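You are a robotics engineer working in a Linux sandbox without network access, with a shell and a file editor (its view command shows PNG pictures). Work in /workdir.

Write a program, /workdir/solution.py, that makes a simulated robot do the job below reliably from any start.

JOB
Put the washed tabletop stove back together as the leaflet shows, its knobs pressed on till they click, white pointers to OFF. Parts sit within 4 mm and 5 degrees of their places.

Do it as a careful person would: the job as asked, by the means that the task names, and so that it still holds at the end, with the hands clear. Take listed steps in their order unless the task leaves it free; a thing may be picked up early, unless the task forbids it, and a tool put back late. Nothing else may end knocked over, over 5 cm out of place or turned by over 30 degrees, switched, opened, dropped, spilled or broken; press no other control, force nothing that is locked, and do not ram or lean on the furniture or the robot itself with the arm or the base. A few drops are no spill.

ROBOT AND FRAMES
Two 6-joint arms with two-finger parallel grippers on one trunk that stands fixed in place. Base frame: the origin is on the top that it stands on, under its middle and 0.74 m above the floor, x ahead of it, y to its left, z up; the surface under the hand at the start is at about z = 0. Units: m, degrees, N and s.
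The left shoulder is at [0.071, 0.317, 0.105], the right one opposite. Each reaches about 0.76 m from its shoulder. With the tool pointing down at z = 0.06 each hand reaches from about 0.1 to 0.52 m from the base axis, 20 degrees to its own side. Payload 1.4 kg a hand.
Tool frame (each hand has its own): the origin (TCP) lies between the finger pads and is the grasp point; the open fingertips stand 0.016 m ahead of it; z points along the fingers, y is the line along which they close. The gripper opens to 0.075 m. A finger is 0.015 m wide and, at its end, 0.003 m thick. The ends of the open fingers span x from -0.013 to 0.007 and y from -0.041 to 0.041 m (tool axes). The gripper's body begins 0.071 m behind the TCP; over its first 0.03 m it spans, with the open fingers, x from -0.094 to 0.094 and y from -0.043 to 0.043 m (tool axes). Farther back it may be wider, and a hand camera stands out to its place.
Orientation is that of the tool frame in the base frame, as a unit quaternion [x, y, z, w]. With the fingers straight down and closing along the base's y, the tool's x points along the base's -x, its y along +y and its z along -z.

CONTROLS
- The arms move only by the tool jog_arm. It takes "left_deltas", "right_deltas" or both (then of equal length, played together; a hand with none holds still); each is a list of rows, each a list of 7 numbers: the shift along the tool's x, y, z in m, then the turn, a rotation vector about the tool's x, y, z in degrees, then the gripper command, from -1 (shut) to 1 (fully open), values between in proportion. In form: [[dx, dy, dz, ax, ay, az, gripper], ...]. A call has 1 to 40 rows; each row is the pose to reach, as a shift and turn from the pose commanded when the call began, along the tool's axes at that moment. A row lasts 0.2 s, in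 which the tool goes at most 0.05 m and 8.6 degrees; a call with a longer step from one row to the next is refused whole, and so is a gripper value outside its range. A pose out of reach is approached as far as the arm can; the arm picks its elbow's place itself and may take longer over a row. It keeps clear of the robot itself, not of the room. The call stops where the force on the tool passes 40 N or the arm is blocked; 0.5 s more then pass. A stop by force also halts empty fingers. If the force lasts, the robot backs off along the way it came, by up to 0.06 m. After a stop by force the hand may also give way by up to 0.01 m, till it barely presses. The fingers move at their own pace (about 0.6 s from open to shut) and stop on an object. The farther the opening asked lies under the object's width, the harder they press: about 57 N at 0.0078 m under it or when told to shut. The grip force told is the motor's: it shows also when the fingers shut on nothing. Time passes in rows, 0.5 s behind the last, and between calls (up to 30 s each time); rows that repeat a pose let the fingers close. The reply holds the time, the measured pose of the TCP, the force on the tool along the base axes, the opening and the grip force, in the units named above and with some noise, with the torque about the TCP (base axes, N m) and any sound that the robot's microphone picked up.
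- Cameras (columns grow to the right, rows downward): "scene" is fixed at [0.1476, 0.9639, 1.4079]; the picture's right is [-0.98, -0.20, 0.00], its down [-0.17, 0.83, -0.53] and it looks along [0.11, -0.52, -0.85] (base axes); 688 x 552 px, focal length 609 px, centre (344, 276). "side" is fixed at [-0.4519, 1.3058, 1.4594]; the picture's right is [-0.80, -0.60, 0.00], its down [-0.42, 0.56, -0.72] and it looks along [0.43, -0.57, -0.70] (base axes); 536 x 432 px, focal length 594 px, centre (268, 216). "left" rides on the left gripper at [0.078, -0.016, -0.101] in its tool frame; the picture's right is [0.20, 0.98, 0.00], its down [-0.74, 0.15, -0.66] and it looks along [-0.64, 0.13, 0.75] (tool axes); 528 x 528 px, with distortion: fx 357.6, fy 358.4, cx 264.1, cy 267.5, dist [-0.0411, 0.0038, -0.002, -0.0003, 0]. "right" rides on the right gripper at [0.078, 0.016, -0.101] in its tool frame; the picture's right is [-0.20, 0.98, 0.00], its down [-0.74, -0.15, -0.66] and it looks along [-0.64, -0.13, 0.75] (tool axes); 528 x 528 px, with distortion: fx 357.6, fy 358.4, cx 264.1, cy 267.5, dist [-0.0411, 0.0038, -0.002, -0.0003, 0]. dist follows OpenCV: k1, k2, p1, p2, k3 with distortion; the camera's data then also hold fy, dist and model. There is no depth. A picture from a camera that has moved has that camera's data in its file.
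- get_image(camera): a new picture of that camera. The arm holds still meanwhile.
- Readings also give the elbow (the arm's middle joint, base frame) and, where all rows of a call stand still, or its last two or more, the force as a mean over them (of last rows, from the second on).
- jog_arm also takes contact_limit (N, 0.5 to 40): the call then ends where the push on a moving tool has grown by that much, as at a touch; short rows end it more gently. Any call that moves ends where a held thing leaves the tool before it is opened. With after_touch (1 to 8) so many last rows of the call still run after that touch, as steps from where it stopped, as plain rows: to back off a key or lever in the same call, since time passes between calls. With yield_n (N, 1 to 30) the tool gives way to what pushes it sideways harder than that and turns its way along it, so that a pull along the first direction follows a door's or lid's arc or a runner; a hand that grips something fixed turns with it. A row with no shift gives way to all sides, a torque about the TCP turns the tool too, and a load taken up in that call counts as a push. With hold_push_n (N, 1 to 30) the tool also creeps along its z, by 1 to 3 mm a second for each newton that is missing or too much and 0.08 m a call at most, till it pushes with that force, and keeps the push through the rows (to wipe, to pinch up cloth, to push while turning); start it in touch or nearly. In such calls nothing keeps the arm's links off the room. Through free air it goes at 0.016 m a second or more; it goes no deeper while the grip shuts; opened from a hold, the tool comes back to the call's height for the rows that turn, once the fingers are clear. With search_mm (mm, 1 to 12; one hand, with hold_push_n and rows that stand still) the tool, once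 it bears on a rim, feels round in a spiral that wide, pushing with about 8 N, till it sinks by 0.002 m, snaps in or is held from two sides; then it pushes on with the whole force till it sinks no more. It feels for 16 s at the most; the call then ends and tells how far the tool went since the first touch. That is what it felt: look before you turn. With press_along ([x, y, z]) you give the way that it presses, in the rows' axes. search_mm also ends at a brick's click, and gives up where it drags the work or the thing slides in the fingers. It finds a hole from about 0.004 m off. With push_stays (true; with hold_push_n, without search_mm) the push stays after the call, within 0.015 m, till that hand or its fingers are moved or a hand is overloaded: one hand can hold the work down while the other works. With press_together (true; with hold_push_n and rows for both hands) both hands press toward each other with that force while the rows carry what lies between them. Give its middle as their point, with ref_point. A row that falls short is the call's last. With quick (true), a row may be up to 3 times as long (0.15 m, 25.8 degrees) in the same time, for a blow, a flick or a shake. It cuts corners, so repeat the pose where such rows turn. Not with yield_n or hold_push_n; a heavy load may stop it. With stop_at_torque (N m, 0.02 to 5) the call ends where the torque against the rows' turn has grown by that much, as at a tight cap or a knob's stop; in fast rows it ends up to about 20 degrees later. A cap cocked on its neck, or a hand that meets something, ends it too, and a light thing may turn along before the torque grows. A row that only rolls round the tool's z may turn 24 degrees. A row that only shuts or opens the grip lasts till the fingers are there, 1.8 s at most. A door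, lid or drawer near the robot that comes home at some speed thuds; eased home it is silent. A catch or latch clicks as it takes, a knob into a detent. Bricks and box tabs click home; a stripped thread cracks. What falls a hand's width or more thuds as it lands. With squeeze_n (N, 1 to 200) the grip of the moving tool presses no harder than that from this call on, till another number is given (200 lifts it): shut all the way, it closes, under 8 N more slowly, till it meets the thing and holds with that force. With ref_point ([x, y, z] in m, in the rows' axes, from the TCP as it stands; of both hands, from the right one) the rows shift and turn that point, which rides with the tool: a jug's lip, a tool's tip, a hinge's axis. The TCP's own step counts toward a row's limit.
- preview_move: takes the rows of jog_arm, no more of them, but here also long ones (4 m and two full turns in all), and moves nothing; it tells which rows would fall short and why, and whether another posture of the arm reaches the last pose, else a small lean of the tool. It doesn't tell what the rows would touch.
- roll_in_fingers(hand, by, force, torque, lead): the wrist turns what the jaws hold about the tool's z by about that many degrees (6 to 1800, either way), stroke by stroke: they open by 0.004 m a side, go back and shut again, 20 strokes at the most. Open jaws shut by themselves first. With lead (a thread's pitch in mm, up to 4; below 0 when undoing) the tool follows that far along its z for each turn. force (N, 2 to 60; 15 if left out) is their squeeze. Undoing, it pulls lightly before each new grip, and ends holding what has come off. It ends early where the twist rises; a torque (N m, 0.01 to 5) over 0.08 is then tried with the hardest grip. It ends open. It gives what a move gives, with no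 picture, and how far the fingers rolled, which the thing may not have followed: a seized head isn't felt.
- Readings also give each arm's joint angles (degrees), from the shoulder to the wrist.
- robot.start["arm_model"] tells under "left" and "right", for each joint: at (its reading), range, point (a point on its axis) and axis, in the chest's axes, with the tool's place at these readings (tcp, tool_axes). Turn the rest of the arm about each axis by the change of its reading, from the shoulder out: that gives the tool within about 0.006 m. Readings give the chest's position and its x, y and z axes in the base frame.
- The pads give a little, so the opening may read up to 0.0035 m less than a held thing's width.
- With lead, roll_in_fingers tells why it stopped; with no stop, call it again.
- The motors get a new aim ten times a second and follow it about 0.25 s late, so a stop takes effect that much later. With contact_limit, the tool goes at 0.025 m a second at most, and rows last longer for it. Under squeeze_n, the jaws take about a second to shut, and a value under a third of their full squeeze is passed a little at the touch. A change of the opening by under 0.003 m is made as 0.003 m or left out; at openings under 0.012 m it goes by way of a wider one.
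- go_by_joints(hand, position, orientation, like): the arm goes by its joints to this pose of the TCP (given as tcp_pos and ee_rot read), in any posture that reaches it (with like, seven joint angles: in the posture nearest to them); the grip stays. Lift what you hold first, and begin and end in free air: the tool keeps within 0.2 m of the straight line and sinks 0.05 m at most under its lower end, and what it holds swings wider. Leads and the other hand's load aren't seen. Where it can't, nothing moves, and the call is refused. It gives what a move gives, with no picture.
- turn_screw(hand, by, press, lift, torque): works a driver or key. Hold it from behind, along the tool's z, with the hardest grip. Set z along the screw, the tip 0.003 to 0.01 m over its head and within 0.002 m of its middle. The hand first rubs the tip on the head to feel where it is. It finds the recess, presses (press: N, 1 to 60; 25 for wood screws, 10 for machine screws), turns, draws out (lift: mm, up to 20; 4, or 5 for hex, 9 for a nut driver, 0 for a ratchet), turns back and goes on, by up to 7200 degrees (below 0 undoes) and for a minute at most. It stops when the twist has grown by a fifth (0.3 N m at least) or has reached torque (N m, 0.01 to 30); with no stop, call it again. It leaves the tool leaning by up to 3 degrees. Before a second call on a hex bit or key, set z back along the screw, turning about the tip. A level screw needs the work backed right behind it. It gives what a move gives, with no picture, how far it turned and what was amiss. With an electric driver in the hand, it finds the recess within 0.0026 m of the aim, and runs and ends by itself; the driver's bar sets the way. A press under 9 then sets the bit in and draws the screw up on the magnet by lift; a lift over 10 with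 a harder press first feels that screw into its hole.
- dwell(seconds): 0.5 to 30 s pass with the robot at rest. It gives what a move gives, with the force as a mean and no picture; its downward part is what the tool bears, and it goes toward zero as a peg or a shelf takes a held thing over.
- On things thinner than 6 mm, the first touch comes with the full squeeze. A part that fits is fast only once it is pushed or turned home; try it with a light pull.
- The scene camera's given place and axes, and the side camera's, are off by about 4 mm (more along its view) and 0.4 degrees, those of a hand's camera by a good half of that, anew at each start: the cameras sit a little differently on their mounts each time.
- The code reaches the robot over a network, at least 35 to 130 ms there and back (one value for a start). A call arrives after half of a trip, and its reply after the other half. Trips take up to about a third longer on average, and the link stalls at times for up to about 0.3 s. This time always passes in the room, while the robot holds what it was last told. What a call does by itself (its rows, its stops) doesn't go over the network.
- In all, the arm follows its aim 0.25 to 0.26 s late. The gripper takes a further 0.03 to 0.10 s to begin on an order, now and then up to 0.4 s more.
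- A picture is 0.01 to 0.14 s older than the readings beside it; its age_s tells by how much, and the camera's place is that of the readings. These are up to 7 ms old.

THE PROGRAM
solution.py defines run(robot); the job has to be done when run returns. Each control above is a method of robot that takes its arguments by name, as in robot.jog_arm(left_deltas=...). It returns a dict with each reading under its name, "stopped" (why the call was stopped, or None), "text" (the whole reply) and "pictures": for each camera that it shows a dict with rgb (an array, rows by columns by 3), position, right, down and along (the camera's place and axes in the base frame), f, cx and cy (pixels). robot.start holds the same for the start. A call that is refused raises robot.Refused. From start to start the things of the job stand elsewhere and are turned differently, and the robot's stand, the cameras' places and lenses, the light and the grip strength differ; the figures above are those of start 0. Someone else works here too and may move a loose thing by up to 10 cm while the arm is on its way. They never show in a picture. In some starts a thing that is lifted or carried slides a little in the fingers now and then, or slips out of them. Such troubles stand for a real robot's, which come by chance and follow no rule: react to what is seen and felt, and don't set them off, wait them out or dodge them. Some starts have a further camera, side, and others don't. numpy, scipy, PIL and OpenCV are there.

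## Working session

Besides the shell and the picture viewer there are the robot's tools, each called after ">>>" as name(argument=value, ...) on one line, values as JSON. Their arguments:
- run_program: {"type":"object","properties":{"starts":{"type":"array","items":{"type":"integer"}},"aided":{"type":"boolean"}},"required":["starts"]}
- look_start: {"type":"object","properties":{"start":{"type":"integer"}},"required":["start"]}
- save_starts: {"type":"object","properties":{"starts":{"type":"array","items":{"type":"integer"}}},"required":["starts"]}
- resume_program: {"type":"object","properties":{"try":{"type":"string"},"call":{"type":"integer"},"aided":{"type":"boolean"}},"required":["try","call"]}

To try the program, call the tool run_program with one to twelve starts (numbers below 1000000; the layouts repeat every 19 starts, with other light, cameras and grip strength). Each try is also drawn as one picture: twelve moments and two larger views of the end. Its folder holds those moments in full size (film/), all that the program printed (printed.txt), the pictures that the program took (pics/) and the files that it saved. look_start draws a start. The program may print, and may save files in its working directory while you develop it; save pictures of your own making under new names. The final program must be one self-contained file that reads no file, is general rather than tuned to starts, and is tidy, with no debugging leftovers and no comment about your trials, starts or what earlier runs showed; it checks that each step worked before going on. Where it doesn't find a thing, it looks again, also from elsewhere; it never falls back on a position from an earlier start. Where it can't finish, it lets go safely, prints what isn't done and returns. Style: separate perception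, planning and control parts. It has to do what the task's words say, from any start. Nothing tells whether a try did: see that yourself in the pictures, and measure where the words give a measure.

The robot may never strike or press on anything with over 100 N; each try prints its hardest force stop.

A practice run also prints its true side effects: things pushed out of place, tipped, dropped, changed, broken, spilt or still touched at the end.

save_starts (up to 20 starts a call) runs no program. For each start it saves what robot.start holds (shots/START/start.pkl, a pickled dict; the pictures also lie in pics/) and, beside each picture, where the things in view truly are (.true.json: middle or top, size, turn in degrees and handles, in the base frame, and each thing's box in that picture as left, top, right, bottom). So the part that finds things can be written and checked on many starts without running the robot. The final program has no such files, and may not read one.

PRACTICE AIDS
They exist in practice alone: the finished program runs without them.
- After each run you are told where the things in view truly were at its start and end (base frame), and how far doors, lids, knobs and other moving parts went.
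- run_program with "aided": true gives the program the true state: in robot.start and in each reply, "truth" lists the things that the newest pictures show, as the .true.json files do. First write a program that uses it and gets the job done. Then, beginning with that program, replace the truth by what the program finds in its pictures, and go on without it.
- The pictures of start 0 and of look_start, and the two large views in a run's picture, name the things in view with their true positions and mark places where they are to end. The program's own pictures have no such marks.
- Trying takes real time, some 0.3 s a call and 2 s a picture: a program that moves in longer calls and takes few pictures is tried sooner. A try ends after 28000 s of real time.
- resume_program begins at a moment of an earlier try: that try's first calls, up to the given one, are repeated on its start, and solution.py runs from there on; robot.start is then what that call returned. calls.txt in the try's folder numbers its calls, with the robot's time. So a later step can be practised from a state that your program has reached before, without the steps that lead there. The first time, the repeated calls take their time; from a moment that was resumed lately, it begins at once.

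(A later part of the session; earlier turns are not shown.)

>>> run_program(starts=[571,573,575,576,578,580,581,583,584,585,587,588])

```text
start 571: the program ran to its end; ended at 2033 s after 851 calls; force stops 0; side effects: none; picture: runs/035_start571/film.png
truly, at the start (base frame, m): green tabletop stove middle [0.31, 0.001, 0.04], turned -87.0 degrees; drip bowl middle [0.475, -0.402, 0.017], turned 78.0 degrees; large flame ring middle [0.455, 0.331, 0.019], turned 151.0 degrees; large flame cover middle [0.352, -0.371, 0.017], turned -90.0 degrees; pot support middle [0.34, 0.5, 0.033], turned -90.0 degrees; drip bowl middle [0.525, -0.611, 0.016], turned -103.0 degrees; small flame ring middle [0.557, 0.372, 0.019], turned 108.0 degrees; small flame cover middle [0.319, -0.468, 0.017], turned 0.0 degrees; pot support middle [0.337, 0.357, 0.033], turned 84.0 degrees; drip bowl middle [0.23, -0.583, 0.017], turned -100.0 degrees; medium flame ring middle [0.549, 0.255, 0.017], turned 38.0 degrees; medium flame cover middle [0.262, -0.352, 0.017], turned -90.0 degrees; pot support middle [0.522, 0.54, 0.033], turned -65.0 degrees; wind guard middle [0.396, -0.287, 0.048], turned 0.0 degrees; red stove knob middle [0.155, 0.402, 0.013], turned -71.0 degrees; red stove knob middle [0.178, 0.467, 0.019], turned 9.0 degrees
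truly, at the end (base frame, m): green tabletop stove middle [0.31, 0.001, 0.04], turned -87.0 degrees; drip bowl middle [0.321, 0.003, 0.062], turned 106.0 degrees; large flame ring middle [0.315, 0.147, 0.076], turned 117.0 degrees; large flame cover middle [0.316, 0.148, 0.085], turned -34.0 degrees; pot support middle [0.327, -0.144, 0.078], turned -177.0 degrees; drip bowl middle [0.327, -0.143, 0.062], turned -52.0 degrees; small flame ring middle [0.321, 0.001, 0.076], turned 52.0 degrees; small flame cover middle [0.32, 0.001, 0.085], turned 84.0 degrees; pot support middle [0.32, 0.002, 0.078], turned 2.0 degrees; drip bowl middle [0.314, 0.148, 0.062], turned 111.0 degrees; medium flame ring middle [0.328, -0.144, 0.076], turned -10.0 degrees; medium flame cover middle [0.327, -0.144, 0.085], turned -64.0 degrees; pot support middle [0.314, 0.146, 0.078], turned -178.0 degrees; wind guard middle [0.397, 0.006, 0.093], turned 93.0 degrees; red stove knob middle [0.219, 0.142, 0.071], turned -87.0 degrees; red stove knob middle [0.226, -0.003, 0.071], turned -89.0 degrees
137 Setback: the fingers didn't get down to the drip bowl
367 Setback: the fingers missed the medium flame cover
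567 Setback: the guard's second end missed its clip
599 Setback: the guard's first end missed its clip
653 Setback: the wind guard can't be made out in the hand
851 The stove is back together.
851 cpu 248 clock 2032.7

start 573: the program ran to its end; ended at 2248 s after 926 calls; force stops 0; side effects: none; picture: runs/035_start573/film.png
truly, at the start (base frame, m): green tabletop stove middle [0.33, -0.195, 0.04], turned -86.0 degrees; drip bowl middle [0.569, -0.682, 0.017], turned 169.0 degrees; large flame ring middle [0.558, 0.059, 0.016], turned 12.0 degrees; large flame cover middle [0.358, -0.773, 0.017], turned 152.0 degrees; pot support middle [0.369, 0.323, 0.033], turned -178.0 degrees; drip bowl middle [0.481, -0.815, 0.015], turned -169.0 degrees; small flame ring middle [0.45, 0.157, 0.019], turned -179.0 degrees; small flame cover middle [0.362, -0.651, 0.017], turned -83.0 degrees; pot support middle [0.34, 0.14, 0.033], turned -90.0 degrees; drip bowl middle [0.214, -0.763, 0.017], turned -64.0 degrees; medium flame ring middle [0.465, 0.098, 0.019], turned -90.0 degrees; medium flame cover middle [0.256, -0.545, 0.017], turned -91.0 degrees; pot support middle [0.515, 0.279, 0.033], turned 86.0 degrees; wind guard middle [0.393, -0.484, 0.048], turned -1.0 degrees; red stove knob middle [0.221, 0.25, 0.023], turned -19.0 degrees; red stove knob middle [0.142, 0.166, 0.013], turned -14.0 degrees
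truly, at the end (base frame, m): green tabletop stove middle [0.33, -0.195, 0.04], turned -86.0 degrees; drip bowl middle [0.342, -0.195, 0.062], turned -143.0 degrees; large flame ring middle [0.331, -0.051, 0.076], turned 12.0 degrees; large flame cover middle [0.332, -0.05, 0.085], turned -104.0 degrees; pot support middle [0.343, -0.196, 0.078], turned 94.0 degrees; drip bowl middle [0.351, -0.339, 0.062], turned -123.0 degrees; small flame ring middle [0.342, -0.195, 0.076], turned -84.0 degrees; small flame cover middle [0.341, -0.195, 0.085], turned -49.0 degrees; pot support middle [0.351, -0.34, 0.078], turned -176.0 degrees; drip bowl middle [0.33, -0.049, 0.062], turned 78.0 degrees; medium flame ring middle [0.351, -0.339, 0.076], turned 177.0 degrees; medium flame cover middle [0.35, -0.339, 0.085], turned -49.0 degrees; pot support middle [0.331, -0.05, 0.078], turned 94.0 degrees; wind guard middle [0.417, -0.188, 0.093], turned 94.0 degrees; red stove knob middle [0.255, -0.346, 0.071], turned -85.0 degrees; red stove knob middle [0.245, -0.201, 0.071], turned -85.0 degrees
72 Setback: the right arm was held up: stopped in row 9 (right hand): the held thing left the tool; the commanded pose is now the measured one
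328 Setback: the right arm was held up: stopped in row 9 (right hand): the held thing left the tool; the commanded pose is now the measured one
480 Setback: the medium flame cover isn't under the hand
926 The stove is back together.
926 cpu 268 clock 2248.4

start 575: the program ran to its end; ended at 2007 s after 801 calls; force stops 0; side effects: none; picture: runs/035_start575/film.png
truly, at the start (base frame, m): green tabletop stove middle [0.329, -0.1, 0.04], turned -86.0 degrees; drip bowl middle [0.537, -0.537, 0.017], turned 9.0 degrees; large flame ring middle [0.544, 0.266, 0.019], turned 109.0 degrees; large flame cover middle [0.387, -0.501, 0.017], turned -129.0 degrees; pot support middle [0.338, 0.456, 0.033], turned 95.0 degrees; drip bowl middle [0.49, -0.685, 0.017], turned 48.0 degrees; small flame ring middle [0.547, 0.148, 0.015], turned -137.0 degrees; small flame cover middle [0.357, -0.694, 0.017], turned 94.0 degrees; pot support middle [0.321, 0.242, 0.033], turned 175.0 degrees; drip bowl middle [0.224, -0.709, 0.017], turned -139.0 degrees; medium flame ring middle [0.465, 0.198, 0.019], turned -90.0 degrees; medium flame cover middle [0.26, -0.478, 0.017], turned -93.0 degrees; pot support middle [0.519, 0.468, 0.032], turned 172.0 degrees; wind guard middle [0.398, -0.42, 0.048], turned -3.0 degrees; red stove knob middle [0.26, 0.354, 0.023], turned 43.0 degrees; red stove knob middle [0.165, 0.229, 0.013], turned -89.0 degrees
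truly, at the end (base frame, m): green tabletop stove middle [0.329, -0.1, 0.04], turned -86.0 degrees; drip bowl middle [0.339, -0.098, 0.062], turned 164.0 degrees; large flame ring middle [0.33, 0.044, 0.076], turned 70.0 degrees; large flame cover middle [0.33, 0.044, 0.085], turned -3.0 degrees; pot support middle [0.35, -0.245, 0.078], turned 4.0 degrees; drip bowl middle [0.35, -0.243, 0.062], turned 159.0 degrees; small flame ring middle [0.341, -0.1, 0.076], turned -132.0 degrees; small flame cover middle [0.341, -0.099, 0.085], turned 178.0 degrees; pot support middle [0.331, 0.045, 0.078], turned -176.0 degrees; drip bowl middle [0.33, 0.044, 0.062], turned -16.0 degrees; medium flame ring middle [0.349, -0.244, 0.076], turned -95.0 degrees; medium flame cover middle [0.348, -0.244, 0.085], turned -16.0 degrees; pot support middle [0.34, -0.1, 0.078], turned 93.0 degrees; wind guard middle [0.415, -0.094, 0.093], turned 94.0 degrees; red stove knob middle [0.253, -0.25, 0.071], turned -86.0 degrees; red stove knob middle [0.244, -0.106, 0.071], turned -88.0 degrees
701 Setback: the fingers missed the knob
801 The stove is back together.
801 cpu 253 clock 2006.6

start 576: the program ran to its end; ended at 1718 s after 678 calls; force stops 0; side effects: none; picture: runs/035_start576/film.png
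truly, at the start (base frame, m): green tabletop stove middle [0.271, 0.092, 0.04], turned -88.0 degrees; drip bowl middle [0.529, -0.262, 0.016], turned -90.0 degrees; large flame ring middle [0.418, 0.483, 0.019], turned -89.0 degrees; large flame cover middle [0.27, -0.492, 0.017], turned -15.0 degrees; pot support middle [0.244, 0.642, 0.033], turned 159.0 degrees; drip bowl middle [0.478, -0.416, 0.017], turned 56.0 degrees; small flame ring middle [0.532, 0.5, 0.015], turned 129.0 degrees; small flame cover middle [0.269, -0.334, 0.017], turned 51.0 degrees; pot support middle [0.293, 0.447, 0.033], turned -89.0 degrees; drip bowl middle [0.143, -0.436, 0.017], turned 168.0 degrees; medium flame ring middle [0.419, 0.406, 0.019], turned -89.0 degrees; medium flame cover middle [0.258, -0.247, 0.017], turned -20.0 degrees; pot support middle [0.418, 0.643, 0.033], turned -5.0 degrees; wind guard middle [0.331, -0.188, 0.048], turned 1.0 degrees; red stove knob middle [0.125, 0.416, 0.013], turned 11.0 degrees; red stove knob middle [0.081, 0.473, 0.013], turned 104.0 degrees
truly, at the end (base frame, m): green tabletop stove middle [0.271, 0.092, 0.04], turned -88.0 degrees; drip bowl middle [0.287, -0.053, 0.062], turned 172.0 degrees; large flame ring middle [0.276, 0.237, 0.076], turned -128.0 degrees; large flame cover middle [0.276, 0.237, 0.085], turned 135.0 degrees; pot support middle [0.282, 0.093, 0.078], turned 92.0 degrees; drip bowl middle [0.276, 0.237, 0.062], turned 123.0 degrees; small flame ring middle [0.282, 0.092, 0.076], turned 80.0 degrees; small flame cover middle [0.281, 0.092, 0.085], turned 114.0 degrees; pot support middle [0.288, -0.054, 0.078], turned -178.0 degrees; drip bowl middle [0.281, 0.093, 0.062], turned -15.0 degrees;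 medium flame ring middle [0.287, -0.053, 0.076], turned 179.0 degrees; medium flame cover middle [0.286, -0.053, 0.085], turned 92.0 degrees; pot support middle [0.276, 0.236, 0.078], turned -88.0 degrees; wind guard middle [0.358, 0.096, 0.093], turned 92.0 degrees; red stove knob middle [0.186, 0.088, 0.071], turned -89.0 degrees; red stove knob middle [0.181, 0.233, 0.071], turned -89.0 degrees
91 Setback: the drip bowl isn't under the hand
678 The stove is back together.
678 cpu 276 clock 1718.2

start 578: the program ran to its end; ended at 1800 s after 729 calls; force stops 0; side effects: none; picture: runs/035_start578/film.png
truly, at the start (base frame, m): green tabletop stove middle [0.316, 0.103, 0.04], turned -88.0 degrees; drip bowl middle [0.465, -0.37, 0.017], turned -90.0 degrees; large flame ring middle [0.465, 0.475, 0.019], turned -90.0 degrees; large flame cover middle [0.354, -0.255, 0.017], turned 9.0 degrees; pot support middle [0.333, 0.67, 0.033], turned 91.0 degrees; drip bowl middle [0.496, -0.518, 0.017], turned -174.0 degrees; small flame ring middle [0.554, 0.366, 0.019], turned -6.0 degrees; small flame cover middle [0.265, -0.333, 0.017], turned -135.0 degrees; pot support middle [0.34, 0.44, 0.033], turned -90.0 degrees; drip bowl middle [0.222, -0.459, 0.017], turned 20.0 degrees; medium flame ring middle [0.575, 0.475, 0.017], turned -110.0 degrees; medium flame cover middle [0.259, -0.264, 0.017], turned -89.0 degrees; pot support middle [0.54, 0.644, 0.032], turned -60.0 degrees; wind guard middle [0.393, -0.199, 0.048], turned 1.0 degrees; red stove knob middle [0.181, 0.578, 0.019], turned -36.0 degrees; red stove knob middle [0.137, 0.515, 0.013], turned -124.0 degrees
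truly, at the end (base frame, m): green tabletop stove middle [0.316, 0.103, 0.04], turned -88.0 degrees; drip bowl middle [0.332, -0.04, 0.062], turned 6.0 degrees; large flame ring middle [0.322, 0.248, 0.076], turned -121.0 degrees; large flame cover middle [0.322, 0.249, 0.085], turned 172.0 degrees; pot support middle [0.327, 0.105, 0.078], turned 2.0 degrees; drip bowl middle [0.321, 0.249, 0.062], turned -23.0 degrees; small flame ring middle [0.327, 0.103, 0.076], turned -57.0 degrees; small flame cover middle [0.326, 0.103, 0.085], turned -53.0 degrees; pot support middle [0.333, -0.042, 0.078], turned -178.0 degrees; drip bowl middle [0.327, 0.105, 0.062], turned 126.0 degrees; medium flame ring middle [0.332, -0.042, 0.076], turned -159.0 degrees; medium flame cover middle [0.332, -0.042, 0.085], turned 14.0 degrees; pot support middle [0.322, 0.247, 0.078], turned -88.0 degrees; wind guard middle [0.403, 0.108, 0.093], turned 92.0 degrees; red stove knob middle [0.226, 0.245, 0.071], turned -89.0 degrees; red stove knob middle [0.231, 0.1, 0.071], turned -88.0 degrees
239 Setback: the left arm was held up: stopped in row 8 (left hand): the held thing left the tool; the commanded pose is now the measured one
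480 Setback: the left arm was held up: stopped in row 9 (left hand): the held thing left the tool; the commanded pose is now the measured one
669 Setback: the fingers missed the knob
729 The stove is back together.
729 cpu 229 clock 1800.2

start 580: the program ran to its end; ended at 1773 s after 786 calls; force stops 0; side effects: none; picture: runs/035_start580/film.png
truly, at the start (base frame, m): green tabletop stove middle [0.313, 0.097, 0.04], turned -89.0 degrees; drip bowl middle [0.523, -0.266, 0.017], turned -1.0 degrees; large flame ring middle [0.499, 0.516, 0.019], turned 17.0 degrees; large flame cover middle [0.352, -0.278, 0.017], turned -90.0 degrees; pot support middle [0.34, 0.6, 0.033], turned -90.0 degrees; drip bowl middle [0.533, -0.445, 0.017], turned 58.0 degrees; small flame ring middle [0.58, 0.499, 0.015], turned -130.0 degrees; small flame cover middle [0.292, -0.328, 0.017], turned -90.0 degrees; pot support middle [0.34, 0.44, 0.033], turned -90.0 degrees; drip bowl middle [0.351, -0.473, 0.017], turned -139.0 degrees; medium flame ring middle [0.464, 0.389, 0.019], turned -116.0 degrees; medium flame cover middle [0.262, -0.258, 0.017], turned -90.0 degrees; pot support middle [0.512, 0.664, 0.033], turned 177.0 degrees; wind guard middle [0.396, -0.194, 0.048], turned 0.0 degrees; red stove knob middle [0.167, 0.51, 0.013], turned 64.0 degrees; red stove knob middle [0.136, 0.454, 0.013], turned -68.0 degrees
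truly, at the end (base frame, m): green tabletop stove middle [0.313, 0.097, 0.04], turned -89.0 degrees; drip bowl middle [0.326, -0.047, 0.062], turned 56.0 degrees; large flame ring middle [0.321, 0.242, 0.076], turned -14.0 degrees; large flame cover middle [0.321, 0.243, 0.085], turned 142.0 degrees; pot support middle [0.323, 0.096, 0.078], turned -179.0 degrees; drip bowl middle [0.323, 0.098, 0.062], turned 120.0 degrees; small flame ring middle [0.323, 0.097, 0.076], turned 157.0 degrees; small flame cover middle [0.322, 0.098, 0.085], turned -28.0 degrees; pot support middle [0.327, -0.047, 0.078], turned -179.0 degrees; drip bowl middle [0.321, 0.242, 0.062], turned -30.0 degrees; medium flame ring middle [0.326, -0.047, 0.076], turned -176.0 degrees; medium flame cover middle [0.325, -0.047, 0.085], turned 18.0 degrees; pot support middle [0.321, 0.241, 0.078], turned 91.0 degrees; wind guard middle [0.401, 0.1, 0.093], turned 91.0 degrees; red stove knob middle [0.225, 0.24, 0.071], turned -90.0 degrees; red stove knob middle [0.228, 0.095, 0.071], turned -89.0 degrees
584 Setback: the guard's second end missed its clip
619 Setback: the guard's first end missed its clip
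786 The stove is back together.
786 cpu 182 clock 1773.1

start 581: the program ran to its end; ended at 1675 s after 743 calls; force stops 0; side effects: none; picture: runs/035_start581/film.png
truly, at the start (base frame, m): green tabletop stove middle [0.323, 0.098, 0.04], turned -88.0 degrees; drip bowl middle [0.551, -0.293, 0.017], turned 137.0 degrees; large flame ring middle [0.465, 0.475, 0.019], turned -90.0 degrees; large flame cover middle [0.382, -0.296, 0.017], turned -86.0 degrees; pot support middle [0.34, 0.6, 0.033], turned -90.0 degrees; drip bowl middle [0.523, -0.484, 0.017], turned -114.0 degrees; small flame ring middle [0.553, 0.419, 0.019], turned -87.0 degrees; small flame cover middle [0.358, -0.381, 0.017], turned -2.0 degrees; pot support middle [0.34, 0.44, 0.033], turned -90.0 degrees; drip bowl middle [0.292, -0.506, 0.016], turned -106.0 degrees; medium flame ring middle [0.465, 0.398, 0.019], turned -90.0 degrees; medium flame cover middle [0.257, -0.33, 0.017], turned 72.0 degrees; pot support middle [0.49, 0.6, 0.033], turned -90.0 degrees; wind guard middle [0.38, -0.179, 0.048], turned 2.0 degrees; red stove knob middle [0.208, 0.632, 0.023], turned -35.0 degrees; red stove knob middle [0.204, 0.512, 0.023], turned 58.0 degrees
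truly, at the end (base frame, m): green tabletop stove middle [0.323, 0.098, 0.04], turned -88.0 degrees; drip bowl middle [0.338, -0.046, 0.062], turned -152.0 degrees; large flame ring middle [0.328, 0.243, 0.076], turned -92.0 degrees; large flame cover middle [0.328, 0.243, 0.085], turned 18.0 degrees; pot support middle [0.338, -0.048, 0.078], turned -178.0 degrees; drip bowl middle [0.329, 0.244, 0.062], turned 10.0 degrees; small flame ring middle [0.333, 0.098, 0.076], turned -136.0 degrees; small flame cover middle [0.332, 0.097, 0.085], turned 69.0 degrees; pot support middle [0.334, 0.099, 0.078], turned -88.0 degrees; drip bowl middle [0.333, 0.099, 0.062], turned 8.0 degrees; medium flame ring middle [0.339, -0.047, 0.076], turned -180.0 degrees; medium flame cover middle [0.338, -0.048, 0.085], turned 127.0 degrees; pot support middle [0.328, 0.243, 0.078], turned -178.0 degrees; wind guard middle [0.41, 0.102, 0.093], turned 92.0 degrees; red stove knob middle [0.243, -0.05, 0.071], turned -88.0 degrees; red stove knob middle [0.238, 0.094, 0.071], turned -88.0 degrees
432 Setback: the fingers missed the pot support
573 Setback: the guard's second end missed its clip
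743 The stove is back together.
743 cpu 154 clock 1675.0

start 583: the program ran to its end; ended at 1849 s after 759 calls; force stops 0; side effects: none; picture: runs/035_start583/film.png
truly, at the start (base frame, m): green tabletop stove middle [0.336, 0.139, 0.04], turned -91.0 degrees; drip bowl middle [0.499, -0.23, 0.017], turned -164.0 degrees; large flame ring middle [0.467, 0.536, 0.019], turned -91.0 degrees; large flame cover middle [0.338, -0.224, 0.017], turned -91.0 degrees; pot support middle [0.346, 0.694, 0.033], turned -97.0 degrees; drip bowl middle [0.523, -0.43, 0.017], turned -80.0 degrees; small flame ring middle [0.581, 0.563, 0.016], turned -115.0 degrees; small flame cover middle [0.194, -0.369, 0.017], turned -86.0 degrees; pot support middle [0.358, 0.516, 0.033], turned 98.0 degrees; drip bowl middle [0.311, -0.428, 0.017], turned -131.0 degrees; medium flame ring middle [0.523, 0.411, 0.016], turned 73.0 degrees; medium flame cover middle [0.317, -0.302, 0.017], turned -147.0 degrees; pot support middle [0.493, 0.661, 0.033], turned -91.0 degrees; wind guard middle [0.384, -0.14, 0.048], turned -1.0 degrees; red stove knob middle [0.144, 0.474, 0.013], turned -110.0 degrees; red stove knob middle [0.16, 0.583, 0.013], turned 89.0 degrees
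truly, at the end (base frame, m): green tabletop stove middle [0.336, 0.139, 0.04], turned -91.0 degrees; drip bowl middle [0.346, 0.14, 0.062], turned -125.0 degrees; large flame ring middle [0.349, 0.283, 0.076], turned -74.0 degrees; large flame cover middle [0.348, 0.284, 0.085], turned -12.0 degrees; pot support middle [0.346, 0.139, 0.078], turned 179.0 degrees; drip bowl middle [0.35, 0.284, 0.062], turned 91.0 degrees; small flame ring middle [0.346, 0.139, 0.076], turned -169.0 degrees; small flame cover middle [0.345, 0.14, 0.085], turned 22.0 degrees; pot support middle [0.345, -0.008, 0.078], turned -1.0 degrees; drip bowl middle [0.345, -0.007, 0.062], turned -59.0 degrees; medium flame ring middle [0.344, -0.006, 0.076], turned -13.0 degrees; medium flame cover middle [0.343, -0.007, 0.085], turned -96.0 degrees; pot support middle [0.352, 0.283, 0.078], turned 179.0 degrees; wind guard middle [0.422, 0.138, 0.093], turned 89.0 degrees; red stove knob middle [0.249, -0.005, 0.071], turned -92.0 degrees; red stove knob middle [0.251, 0.14, 0.071], turned -92.0 degrees
374 Setback: the left arm was held up: stopped in row 6 (left hand): the held thing left the tool; the commanded pose is now the measured one
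759 The stove is back together.
759 cpu 264 clock 1849.3

start 584: the program ran to its end; ended at 1946 s after 771 calls; force stops 0; side effects: none; picture: runs/035_start584/film.png
truly, at the start (base frame, m): green tabletop stove middle [0.263, -0.001, 0.04], turned -89.0 degrees; drip bowl middle [0.414, -0.386, 0.017], turned -89.0 degrees; large flame ring middle [0.415, 0.375, 0.019], turned -90.0 degrees; large flame cover middle [0.299, -0.373, 0.017], turned -89.0 degrees; pot support middle [0.29, 0.5, 0.033], turned -90.0 degrees; drip bowl middle [0.361, -0.601, 0.017], turned 70.0 degrees; small flame ring middle [0.508, 0.262, 0.019], turned 117.0 degrees; small flame cover middle [0.24, -0.424, 0.017], turned -89.0 degrees; pot support middle [0.29, 0.34, 0.033], turned -90.0 degrees; drip bowl middle [0.196, -0.557, 0.017], turned 174.0 degrees; medium flame ring middle [0.388, 0.45, 0.019], turned 96.0 degrees; medium flame cover middle [0.208, -0.354, 0.017], turned -89.0 degrees; pot support middle [0.51, 0.528, 0.032], turned -156.0 degrees; wind guard middle [0.343, -0.288, 0.048], turned 1.0 degrees; red stove knob middle [0.129, 0.351, 0.019], turned -165.0 degrees; red stove knob middle [0.086, 0.477, 0.013], turned -167.0 degrees
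truly, at the end (base frame, m): green tabletop stove middle [0.263, -0.001, 0.04], turned -89.0 degrees; drip bowl middle [0.277, -0.145, 0.062], turned -47.0 degrees; large flame ring middle [0.271, 0.144, 0.076], turned -134.0 degrees; large flame cover middle [0.271, 0.143, 0.085], turned -35.0 degrees; pot support middle [0.27, 0.144, 0.078], turned -178.0 degrees; drip bowl middle [0.275, -0.002, 0.062], turned 160.0 degrees; small flame ring middle [0.274, -0.001, 0.076], turned 8.0 degrees; small flame cover middle [0.273, -0.001, 0.085], turned 3.0 degrees; pot support middle [0.276, -0.004, 0.078], turned -89.0 degrees; drip bowl middle [0.271, 0.146, 0.062], turned -84.0 degrees; medium flame ring middle [0.277, -0.146, 0.076], turned 14.0 degrees; medium flame cover middle [0.277, -0.146, 0.085], turned 4.0 degrees; pot support middle [0.277, -0.145, 0.078], turned 91.0 degrees; wind guard middle [0.349, 0.002, 0.093], turned 91.0 degrees; red stove knob middle [0.182, -0.148, 0.071], turned -88.0 degrees; red stove knob middle [0.178, -0.003, 0.071], turned -87.0 degrees
389 Setback: the left arm was held up: stopped in row 9 (left hand): the held thing left the tool; the commanded pose is now the measured one
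654 Setback: the fingers didn't get down to the knob
655 REFUSED go_by_joints it found no way there; nothing moved
668 Setback: the fingers didn't get down to the knob
669 REFUSED go_by_joints it found no way there; nothing moved
682 Setback: the fingers didn't get down to the knob
683 REFUSED go_by_joints it found no way there; nothing moved
718 Setback: the knob doesn't rest as it should
768 The stove is back together.
768 cpu 354 clock 1945.5

start 585: the program ran to its end; ended at 1887 s after 739 calls; force stops 0; side effects: none; picture: runs/035_start585/film.png
truly, at the start (base frame, m): green tabletop stove middle [0.313, 0.063, 0.04], turned -91.0 degrees; drip bowl middle [0.513, -0.355, 0.017], turned 72.0 degrees; large flame ring middle [0.565, 0.317, 0.016], turned -177.0 degrees; large flame cover middle [0.4, -0.352, 0.017], turned 93.0 degrees; pot support middle [0.34, 0.55, 0.033], turned -90.0 degrees; drip bowl middle [0.503, -0.571, 0.016], turned 72.0 degrees; small flame ring middle [0.535, 0.39, 0.019], turned -90.0 degrees; small flame cover middle [0.292, -0.424, 0.017], turned 60.0 degrees; pot support middle [0.34, 0.39, 0.033], turned -90.0 degrees; drip bowl middle [0.33, -0.55, 0.017], turned -123.0 degrees; medium flame ring middle [0.461, 0.395, 0.019], turned 72.0 degrees; medium flame cover middle [0.262, -0.304, 0.017], turned -92.0 degrees; pot support middle [0.534, 0.61, 0.031], turned -68.0 degrees; wind guard middle [0.399, -0.244, 0.048], turned -2.0 degrees; red stove knob middle [0.154, 0.473, 0.013], turned 58.0 degrees; red stove knob middle [0.231, 0.605, 0.023], turned 173.0 degrees
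truly, at the end (base frame, m): green tabletop stove middle [0.313, 0.063, 0.04], turned -91.0 degrees; drip bowl middle [0.321, -0.081, 0.062], turned 135.0 degrees; large flame ring middle [0.326, 0.207, 0.076], turned -46.0 degrees; large flame cover middle [0.326, 0.208, 0.085], turned -158.0 degrees; pot support middle [0.324, 0.062, 0.078], turned 179.0 degrees; drip bowl middle [0.326, 0.209, 0.062], turned -165.0 degrees; small flame ring middle [0.324, 0.063, 0.076], turned 104.0 degrees; small flame cover middle [0.324, 0.063, 0.085], turned 138.0 degrees; pot support middle [0.321, -0.083, 0.078], turned 179.0 degrees; drip bowl middle [0.323, 0.063, 0.062], turned 4.0 degrees; medium flame ring middle [0.322, -0.083, 0.076], turned 10.0 degrees; medium flame cover middle [0.321, -0.083, 0.085], turned 10.0 degrees; pot support middle [0.326, 0.207, 0.078], turned 179.0 degrees; wind guard middle [0.4, 0.063, 0.093], turned 89.0 degrees; red stove knob middle [0.228, 0.064, 0.071], turned -91.0 degrees; red stove knob middle [0.226, -0.081, 0.071], turned -92.0 degrees
68 Setback: the drip bowl isn't where it was
739 The stove is back together.
739 cpu 269 clock 1887.1

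start 587: the program ran to its end; ended at 1856 s after 828 calls; force stops 1, the hardest at 40 N; side effects: none; picture: runs/035_start587/film.png
truly, at the start (base frame, m): green tabletop stove middle [0.263, 0.051, 0.04], turned -87.0 degrees; drip bowl middle [0.427, -0.365, 0.017], turned 45.0 degrees; large flame ring middle [0.499, 0.459, 0.019], turned -50.0 degrees; large flame cover middle [0.333, -0.516, 0.017], turned 48.0 degrees; pot support middle [0.292, 0.558, 0.033], turned -86.0 degrees; drip bowl middle [0.497, -0.529, 0.017], turned 107.0 degrees; small flame ring middle [0.516, 0.341, 0.019], turned 100.0 degrees; small flame cover middle [0.239, -0.381, 0.017], turned -89.0 degrees; pot support middle [0.303, 0.399, 0.033], turned -86.0 degrees; drip bowl middle [0.184, -0.499, 0.017], turned -33.0 degrees; medium flame ring middle [0.405, 0.451, 0.019], turned -4.0 degrees; pot support middle [0.507, 0.612, 0.031], turned -174.0 degrees; wind guard middle [0.341, -0.245, 0.048], turned 1.0 degrees; red stove knob middle [0.159, 0.602, 0.023], turned -6.0 degrees; red stove knob middle [0.104, 0.486, 0.013], turned -89.0 degrees; red stove knob middle [0.164, 0.403, 0.023], turned 121.0 degrees
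truly, at the end (base frame, m): green tabletop stove middle [0.266, 0.054, 0.04], turned -87.0 degrees; drip bowl middle [0.269, 0.2, 0.062], turned -124.0 degrees; large flame ring middle [0.269, 0.199, 0.076], turned -90.0 degrees; large flame cover middle [0.269, 0.199, 0.085], turned 153.0 degrees; pot support middle [0.277, 0.054, 0.078], turned -177.0 degrees; drip bowl middle [0.276, 0.055, 0.062], turned -131.0 degrees; small flame ring middle [0.277, 0.055, 0.076], turned -138.0 degrees; small flame cover middle [0.277, 0.056, 0.085], turned 17.0 degrees; pot support middle [0.282, -0.09, 0.078], turned -177.0 degrees; drip bowl middle [0.284, -0.09, 0.062], turned 88.0 degrees; medium flame ring middle [0.284, -0.09, 0.076], turned -81.0 degrees; pot support middle [0.269, 0.198, 0.078], turned 93.0 degrees; wind guard middle [0.39, 0.101, 0.003], turned 85.0 degrees; red stove knob middle [0.159, 0.602, 0.023], turned -6.0 degrees; red stove knob middle [0.104, 0.486, 0.013], turned -89.0 degrees; red stove knob middle [0.164, 0.403, 0.023], turned 121.0 degrees
 Setback: the pot support isn't under the hand
526 Setback: the guard's second end missed its clip
557 Setback: the guard's first end missed its clip
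585 Setback: the right arm was held up: stopped in row 4 (right hand): the force on the tool passed its limit at 40 N (the readings are from after the stop); the commanded pose is now the measured one
610 Setback: the guard's first end missed its clip
664 Setback: the guard's second end missed its clip
665 Setback: the wind guard can't be set down as it is held
665 Setback: the wind guard can't be set down as it is held
665 Setback: the wind guard can't be set down as it is held
665 Setback: the wind guard can't be set down as it is held
665 Setback: the wind guard can't be set down as it is held
665 Setback: the wind guard can't be set down as it is held
665 Setback: the wind guard can't be set down as it is held
665 Setback: the wind guard doesn't go home
695 Setback: the left arm can't get a look at a place
699 Setback: the left arm can't get a look at a place
703 Setback: the left arm can't get a look at a place
707 Setback: the left arm can't get a look at a place
707 Setback: no wind guard could be put on
719 Setback: the left arm can't get a look at a place
723 Setback: the left arm can't get a look at a place
727 Setback: the left arm can't get a look at a place
731 Setback: the left arm can't get a look at a place
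735 Setback: the left arm can't get a look at a place
735 Setback: no wind guard could be put on
747 Setback: the left arm can't get a look at a place
751 Setback: the left arm can't get a look at a place
755 Setback: the left arm can't get a look at a place
759 Setback: the left arm can't get a look at a place
763 Setback: the left arm can't get a look at a place
763 Setback: no wind guard could be put on
775 Setback: the left arm can't get a look at a place
779 Setback: the left arm can't get a look at a place
783 Setback: the left arm can't get a look at a place
787 Setback: the left arm can't get a look at a place
791 Setback: the left arm can't get a look at a place
791 Setback: no wind guard could be put on
803 Setback: the left arm can't get a look at a place
807 Setback: the left arm can't get a look at a place
811 Setback: the left arm can't get a look at a place
815 Setback: the left arm can't get a look at a place
819 Setback: the left arm can't get a look at a place
819 Setback: no wind guard could be put on
828 Not put on: wind guard, knob, knob, knob.
828 cpu 207 clock 1855.6

start 588: the program ran to its end; ended at 1722 s after 708 calls; force stops 0; side effects: none; picture: runs/035_start588/film.png
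truly, at the start (base frame, m): green tabletop stove middle [0.327, 0.0, 0.04], turned -88.0 degrees; drip bowl middle [0.485, -0.381, 0.017], turned -141.0 degrees; large flame ring middle [0.465, 0.375, 0.019], turned -90.0 degrees; large flame cover middle [0.268, -0.393, 0.017], turned 55.0 degrees; pot support middle [0.34, 0.5, 0.033], turned -90.0 degrees; drip bowl middle [0.496, -0.568, 0.017], turned -161.0 degrees; small flame ring middle [0.558, 0.306, 0.019], turned -104.0 degrees; small flame cover middle [0.34, -0.594, 0.017], turned 74.0 degrees; pot support middle [0.349, 0.352, 0.033], turned 175.0 degrees; drip bowl middle [0.206, -0.6, 0.017], turned -31.0 degrees; medium flame ring middle [0.465, 0.298, 0.019], turned -90.0 degrees; medium flame cover middle [0.342, -0.487, 0.017], turned 67.0 degrees; pot support middle [0.551, 0.525, 0.033], turned 152.0 degrees; wind guard middle [0.34, -0.29, 0.048], turned 4.0 degrees; red stove knob middle [0.175, 0.537, 0.018], turned -150.0 degrees; red stove knob middle [0.178, 0.437, 0.019], turned 105.0 degrees
truly, at the end (base frame, m): green tabletop stove middle [0.327, 0.0, 0.04], turned -88.0 degrees; drip bowl middle [0.343, -0.143, 0.062], turned -82.0 degrees; large flame ring middle [0.332, 0.145, 0.076], turned -130.0 degrees; large flame cover middle [0.332, 0.145, 0.085], turned 128.0 degrees; pot support middle [0.343, -0.144, 0.078], turned -177.0 degrees; drip bowl middle [0.333, 0.146, 0.062], turned -91.0 degrees; small flame ring middle [0.338, 0.0, 0.076], turned -153.0 degrees; small flame cover middle [0.337, -0.001, 0.085], turned 174.0 degrees; pot support middle [0.336, 0.001, 0.078], turned 92.0 degrees; drip bowl middle [0.337, 0.001, 0.062], turned 79.0 degrees; medium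 flame ring middle [0.343, -0.145, 0.076], turned -151.0 degrees; medium flame cover middle [0.343, -0.145, 0.085], turned 127.0 degrees; pot support middle [0.331, 0.145, 0.078], turned 92.0 degrees; wind guard middle [0.415, 0.005, 0.093], turned 92.0 degrees; red stove knob middle [0.242, -0.003, 0.071], turned -88.0 degrees; red stove knob middle [0.236, 0.142, 0.071], turned -89.0 degrees
68 Setback: the drip bowl isn't where it was
483 Setback: the guard's second end missed its clip
708 The stove is back together.
708 cpu 240 clock 1722.4
```

```bash
cd /workdir; grep -n "> wind" runs/035_start587/dev.txt; grep -A400 "> wind" runs/035_start587/dev.txt | sed 's/\[-\?0\.[0-9]*, .*\]$//' | cut -c1-140 | awk '$1<700' | head -150
```

```text
135:466  > wind guard 0 right final cost 2.7 lean 24 
466  > wind guard 0 right final cost 2.7 lean 24 
470    reach [ 0.9 -0.3 -0.6]
472    width 0.0067
479    both 0.65 [-1.1 -6.8  2.2 -0.   0.9  0.3] [  2.5   0.1 -10.   53.   50.4]
481    brush [ 3.3  3.3 -6.  41.  42. ] [ 5.4  5.2 -3.6 40.1 38.3] 
482    brush [-3.3 -3.3 -6.  39.5 42. ] [-2.8  2.6  1.1 35.6 36.2] 
483    brush [ 3.3  3.3 -6.  38.  42. ] [-1.5  3.9 -1.4 39.3 39.4] 
484    brush [-3.3 -3.3 -6.  36.5 42. ] [-5.2 -1.6 -4.2 31.5 38.6] 
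485    brush [ 3.3  3.3 -6.  35.  42. ] [-0.3  1.9 -3.4 36.4 41.6] 
486    brush [-3.3 -3.3 -6.  33.5 42. ] [-4.  -3.3 -5.  32.4 41. ] 
487    brush [ 3.3  3.3 -6.  32.  42. ] [ 2.5  3.8 -4.7 31.2 41.9] 
488    brush [-3.3 -3.3 -6.  30.5 42. ] [-2.9 -2.5 -5.8 32.1 42.6] 
489    brush [ 3.3  3.3 -6.  29.  42. ] [ 3.   3.8 -6.8 27.9 42.1] 
490    brush [-3.3 -3.3 -6.  27.5 42. ] [-2.7 -4.9 -5.5 27.1 40.9] 
491    brush [ 3.3  3.3 -6.  26.  42. ] [ 2.5  3.3 -6.6 25.1 41.9] 
492    brush [-3.3 -3.3 -6.  24.5 42. ] [-1.2 -3.6 -6.4 22.  41.5] 
493    brush [ 3.3  3.3 -6.  23.  42. ] [ 2.3  3.1 -6.5 22.8 42.1] 
494    brush [-3.3 -3.3 -6.  21.5 42. ] [-1.5 -3.2 -7.9 20.3 41.2] 
495    brush [ 3.3  3.3 -6.  20.  42. ] [ 4.2  4.7 -4.9 24.1 42.5] 
496    brush [-3.3 -3.3 -6.  19.1 42. ] [-3.3 -2.5 -5.6 20.6 40.2] 
497    brush [ 3.3  3.3 -6.  17.6 42. ] [ 2.1  2.3 -6.8 17.8 41.1] 
498    brush [-3.3 -3.3 -6.  16.1 42. ] [-3.  -2.3 -6.9 13.1 40.2] 
504    both 0.64 [ 1.1  2.9 -1.7  2.3 -0.2  0.3] [ 0.8  3.2 -4.  19.2 29.4]
505    brush [ 0.   3.3  4.5 10.  38. ] [ 0.5  3.   2.4  8.5 39.3] 
506    brush [ 0.  -3.3  4.5 10.  36.5] [-0.9 -2.5  3.2  7.3 36.8] 
507    brush [ 0.   3.3  4.5 10.  35. ] [ 1.5  3.1  0.8  9.5 38. ] 
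508    brush [ 0.  -3.3  4.5 10.  33.5] [-0.5 -3.   2.6  9.2 33.8] 
509    brush [ 0.   3.3  4.5 10.  32. ] [ 1.8  3.8  1.1 10.7 32.4] 
510    brush [ 0.  -3.3  4.5 10.  30.5] [-0.7 -3.2  2.5  8.6 28.6] 
511    brush [ 0.   3.3  4.5 10.  29. ] [ 0.8  3.3  1.2  9.6 29. ] 
512    brush [ 0.  -3.3  4.5 10.  27.5] [-0.9 -2.7  3.   7.5 26.6] 
513    brush [ 0.   3.3  4.5 10.  26. ] [ 1.2  2.9  1.1  9.  25.5] 
514    brush [ 0.  -3.3  4.5 10.  24.5] [-0.9 -2.9  2.2  8.9 24.4] 
515    brush [ 0.   3.3  4.5 10.  23. ] [ 0.2  3.6  1.4  9.7 23.1] 
516    brush [ 0.  -3.3  4.5 10.  21.5] [-0.4 -2.1  2.5  9.7 22.3] 
517    brush [ 0.   3.3  4.5 10.  20. ] [ 0.7  2.3  1.3  8.9 19. ] 
518    brush [ 0.  -3.3  4.5 10.  18.5] [-0.2  0.5  4.3 11.3 17.9] 
519    brush [ 0.   3.3  4.5 10.  17. ] [ 0.7  3.6  2.5 11.2 16.6] 
526    both 0.55 [-5.9 -1.3 -0.8 -1.   5.2 -0.4] [-3.6 -5.4  0.8 -1.7 -1.1]
526 Setback: the guard's second end missed its clip
534    both 0.49 [-2.1  2.6  0.4  0.4  1.3  0.2] [-2.6  0.1  2.5 55.4 45.1]
536    brush [ 3.3  3.3 -6.  41.  42. ] [ 5.8  6.4 -1.9 35.5 37.3] 
537    brush [-3.3 -3.3 -6.  39.5 42. ] [ 0.2 -0.9 -4.  32.2 37.5] 
538    brush [ 3.3  3.3 -6.  38.  42. ] [ 2.3  2.8 -5.4 40.7 43.1] 
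539    brush [-3.3 -3.3 -6.  36.5 42. ] [-2.2 -2.2 -4.4 33.7 39.8] 
540    brush [ 3.3  3.3 -6.  35.  42. ] [ 2.4  0.7 -6.8 34.8 40.7] 
541    brush [-3.3 -3.3 -6.  33.5 42. ] [-2.  -1.4 -5.7 32.3 41.8] 
542    brush [ 3.3  3.3 -6.  32.  42. ] [ 1.5  4.3 -5.3 31.7 42.8] 
543    brush [-3.3 -3.3 -6.  30.5 42. ] [-3.  -3.5 -6.5 27.  41.3] 
544    brush [ 3.3  3.3 -6.  29.  42. ] [ 4.3  2.6 -5.9 29.3 42.9] 
545    brush [-3.3 -3.3 -6.  27.5 42. ] [-4.  -2.7 -4.5 26.8 42.4] 
546    brush [ 3.3  3.3 -6.  26.  42. ] [ 2.5  2.  -5.9 28.1 42.3] 
547    brush [-3.3 -3.3 -6.  24.5 42. ] [-2.5 -3.3 -5.6 24.6 41.6] 
548    brush [ 3.3  3.3 -6.  23.  42. ] [ 3.8  5.  -7.1 22.9 42.9] 
549    brush [-3.3 -3.3 -6.  21.5 42. ] [-0.5 -2.8 -4.5 19.4 42.3] 
550    brush [ 3.3  3.3 -6.  20.  42. ] [ 4.8  3.5 -7.5 19.5 42.1] 
551    brush [-3.3 -3.3 -6.  18.5 42. ] [-1.  -3.  -6.  15.6 42.1] 
557    both 0.57 [ 1.  -0.7 -0.5  0.2 -0.6 -0.3] [ 4.   0.7 -3.8 13.  38.5]
557 Setback: the guard's first end missed its clip
565    both 0.63 [ 6.2 -2.9  1.8  0.2 -6.1  0. ] [ 8.8  9.3 -3.5 59.8 50.6]
567    brush [ 3.3  3.3 -6.  41.  42. ] [ 2.8  5.  -2.8 28.7 35.1] 
568    brush [-3.3 -3.3 -6.  39.5 42. ] [-2.8 -1.2 -3.  28.3 33.7] 
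569    brush [ 3.3  3.3 -6.  38.  42. ] [ 1.3  1.8 -2.7 33.2 37. ] 
570    brush [-3.3 -3.3 -6.  36.5 42. ] [-1.1 -2.5 -1.9 22.7 32.5] 
571    brush [ 3.3  3.3 -6.  35.  42. ] [ 1.7  2.1 -4.1 35.4 41.5] 
572    brush [-3.3 -3.3 -6.  33.5 42. ] [-1.5 -2.1 -3.8 18.4 32.6] 
573    brush [ 3.3  3.3 -6.  32.  42. ] [ 2.8  2.7 -7.5 28.3 38.6] 
574    brush [-3.3 -3.3 -6.  30.5 42. ] [-2.4 -3.4 -3.1 20.4 33.4] 
575    brush [ 3.3  3.3 -6.  29.  42. ] [ 2.6  2.3 -6.2 24.8 40.2] 
576    brush [-3.3 -3.3 -6.  27.5 42. ] [-2.2 -3.8 -1.9 18.2 34.6] 
577    brush [ 3.3  3.3 -6.  26.  42. ] [ 3.3  1.9 -6.5 23.1 40.3] 
578    brush [-3.3 -3.3 -6.  24.5 42. ] [-2.6 -1.5 -2.7 13.5 34.5] 
584    both 0.65 [ 4.3  4.  -1.8  3.4 -3.4 -0.1] [ 2.3  2.6  0.2 13.1 20.7]
585   STOP 585 stopped in row 4 (right hand): the force on the tool passed its limit at 40 N (the readings are from after the stop); the com
585 Setback: the right arm was held up: stopped in row 4 (right hand): the force on the tool passed its limit at 40 N (the readings are from
593    both 0.62 [-4.9 -8.3 -1.3 -1.4  4.7  0.8] [ 3.   2.9 -3.4 49.5 47.5]
595    brush [ 3.3  3.3 -6.  41.  42. ] [-2.1  2.  -6.9 28.7 39.2] 
596    brush [-3.3 -3.3 -6.  39.5 42. ] [-9.1 -3.3 -6.7 28.4 39. ] 
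597    brush [ 3.3  3.3 -6.  38.  42. ] [-3.2  1.3 -7.5 32.8 41.5] 
598    brush [-3.3 -3.3 -6.  36.5 42. ] [-6.1 -3.4 -7.1 24.1 38.1] 
599    brush [ 3.3  3.3 -6.  35.  42. ] [-0.3  0.8 -5.7 33.7 42.4] 
600    brush [-3.3 -3.3 -6.  33.5 42. ] [-4.5 -3.5 -6.4 22.6 38.1] 
601    brush [ 3.3  3.3 -6.  32.  42. ] [ 1.   3.3 -5.5 30.6 41.1] 
602    brush [-3.3 -3.3 -6.  30.5 42. ] [-4.3 -3.9 -6.8 19.5 39.9] 
603    brush [ 3.3  3.3 -6.  29.  42. ] [ 5.6  5.5 -7.3 28.3 42.3] 
604    brush [-3.3 -3.3 -6.  27.5 42. ] [-0.  -1.4 -8.  14.3 38. ] 
610    both 0.67 [ 3.   1.3 -2.5  0.8 -2.1 -1.3] [ 7.6 -2.9 -6.8  5.4 33.8]
610 Setback: the guard's first end missed its clip
618    both 0.62 [-3.1 -0.6  3.4  0.3  1.8  0.8] [-0.6  2.  -0.9 58.9 49.3]
620    brush [ 3.3  3.3 -6.  41.  42. ] [ 1.   5.4 -0.1 30.9 35.4] 
621    brush [-3.3 -3.3 -6.  39.5 42. ] [-3.2 -0.9 -1.6 29.2 35.5] 
622    brush [ 3.3  3.3 -6.  38.  42. ] [ 2.1  1.3 -5.2 41.2 43.9] 
623    brush [-3.3 -3.3 -6.  36.5 42. ] [-4.4 -2.  -4.8 32.8 40. ] 
624    brush [ 3.3  3.3 -6.  35.  42. ] [ 0.3  3.1 -5.2 36.7 43.3] 
625    brush [-3.3 -3.3 -6.  33.5 42. ] [-3.3 -3.6 -6.2 30.3 40.6] 
626    brush [ 3.3  3.3 -6.  32.  42. ] [ 2.4  1.2 -6.7 33.6 41. ] 
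627    brush [-3.3 -3.3 -6.  30.5 42. ] [-2.7 -1.9 -4.9 31.3 42. ] 
628    brush [ 3.3  3.3 -6.  29.  42. ] [ 3.   2.7 -4.6 27.4 41.4] 
629    brush [-3.3 -3.3 -6.  27.5 42. ] [-4.6 -4.3 -5.5 27.7 42.3] 
630    brush [ 3.3  3.3 -6.  26.  42. ] [ 0.9  3.3 -6.6 27.3 42. ] 
631    brush [-3.3 -3.3 -6.  24.5 42. ] [-3.7 -3.2 -5.5 23.9 41.9] 
632    brush [ 3.3  3.3 -6.  23.  42. ] [ 3.3  3.7 -5.3 22.7 41.7] 
633    brush [-3.3 -3.3 -6.  21.5 42. ] [ 0.2 -2.8 -5.7 20.6 41. ] 
634    brush [ 3.3  3.3 -6.  20.  42. ] [ 5.3  4.  -5.3 19.8 41.3] 
635    brush [-3.3 -3.3 -6.  18.5 42. ] [ 0.5 -2.2 -6.6 18.8 43. ] 
636    brush [ 3.3  3.3 -6.  17.  42. ] [ 4.2  5.7 -6.2 15.5 41.5] 
642    both 0.63 [ 2.9  3.5 -5.2  1.2 -1.1  0.4] [ 2.6  4.6 -2.3  2.7 25.9]
643    brush [ 0.   3.3  4.5 10.  38. ] [28.1 30.9 36.7 31.8 19.2] 
644    brush [ 0.  -3.3  4.5 10.  36.5] [10.2  8.7 21.3 24.5 29.3] 
645    brush [ 0.   3.3  4.5 10.  35. ] [-6.4 -5.8  9.3  5.3 25. ] 
646    brush [ 0.  -3.3  4.5 10.  33.5] [-2.6 -4.5 15.5 15.1 32.7] 
647    brush [ 0.   3.3  4.5 10.  32. ] [-5.9 -2.6  8.7  5.6 23.5] 
648    brush [ 0.  -3.3  4.5 10.  30.5] [-4.2 -6.3 11.8  6.7 31.6] 
649    brush [ 0.   3.3  4.5 10.  29. ] [-4.4 -1.1  5.4  5.9 23.2] 
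650    brush [ 0.  -3.3  4.5 10.  27.5] [-5.5 -8.2  7.4  3.9 30.6] 
651    brush [ 0.   3.3  4.5 10.  26. ] [-5.  -2.5  1.9  5.  24.4] 
652    brush [ 0.  -3.3  4.5 10.  24.5] [-4.5 -6.4  5.5  2.8 26.9] 
653    brush [ 0.   3.3  4.5 10.  23. ] [-2.3  1.   0.7  7.4 22.5] 
654    brush [ 0.  -3.3  4.5 10.  21.5] [ 0.6 -5.   5.3  4.9 22.9] 
655    brush [ 0.   3.3  4.5 10.  20. ] [-2.1  1.8  1.6  7.4 19.4] 
656    brush [ 0.  -3.3  4.5 10.  18.5] [-0.2 -2.5  4.8  3.9 21.1] 
657    brush [ 0.   3.3  4.5 10.  17. ] [ 0.8  1.6  1.3  7.6 16.3] 
664    both 0.56 [-4.1  5.3  2.9  3.8  1.  -0. ] [-1.5 -3.1  7.9 24.1 -4.1]
664 Setback: the guard's second end missed its clip
665 Setback: the wind guard can't be set down as it is held
665 Setback: the wind guard can't be set down as it is held
665 Setback: the wind guard can't be set down as it is held
665 Setback: the wind guard can't be set down as it is held
665 Setback: the wind guard can't be set down as it is held
665 Setback: the wind guard can't be set down as it is held
665 Setback: the wind guard can't be set down as it is held
665 Setback: the wind guard doesn't go home
666   STOP 666 stopped in row 3 (right hand): the force on the tool changed by as much as was asked; the commanded pose now lies on the row'
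679    guard 0.35 [-15.2   7.4  16.1   4.1   0.1   0.6]
695 Setback: the left arm can't get a look at a place
699 Setback: the left arm can't get a look at a place
```

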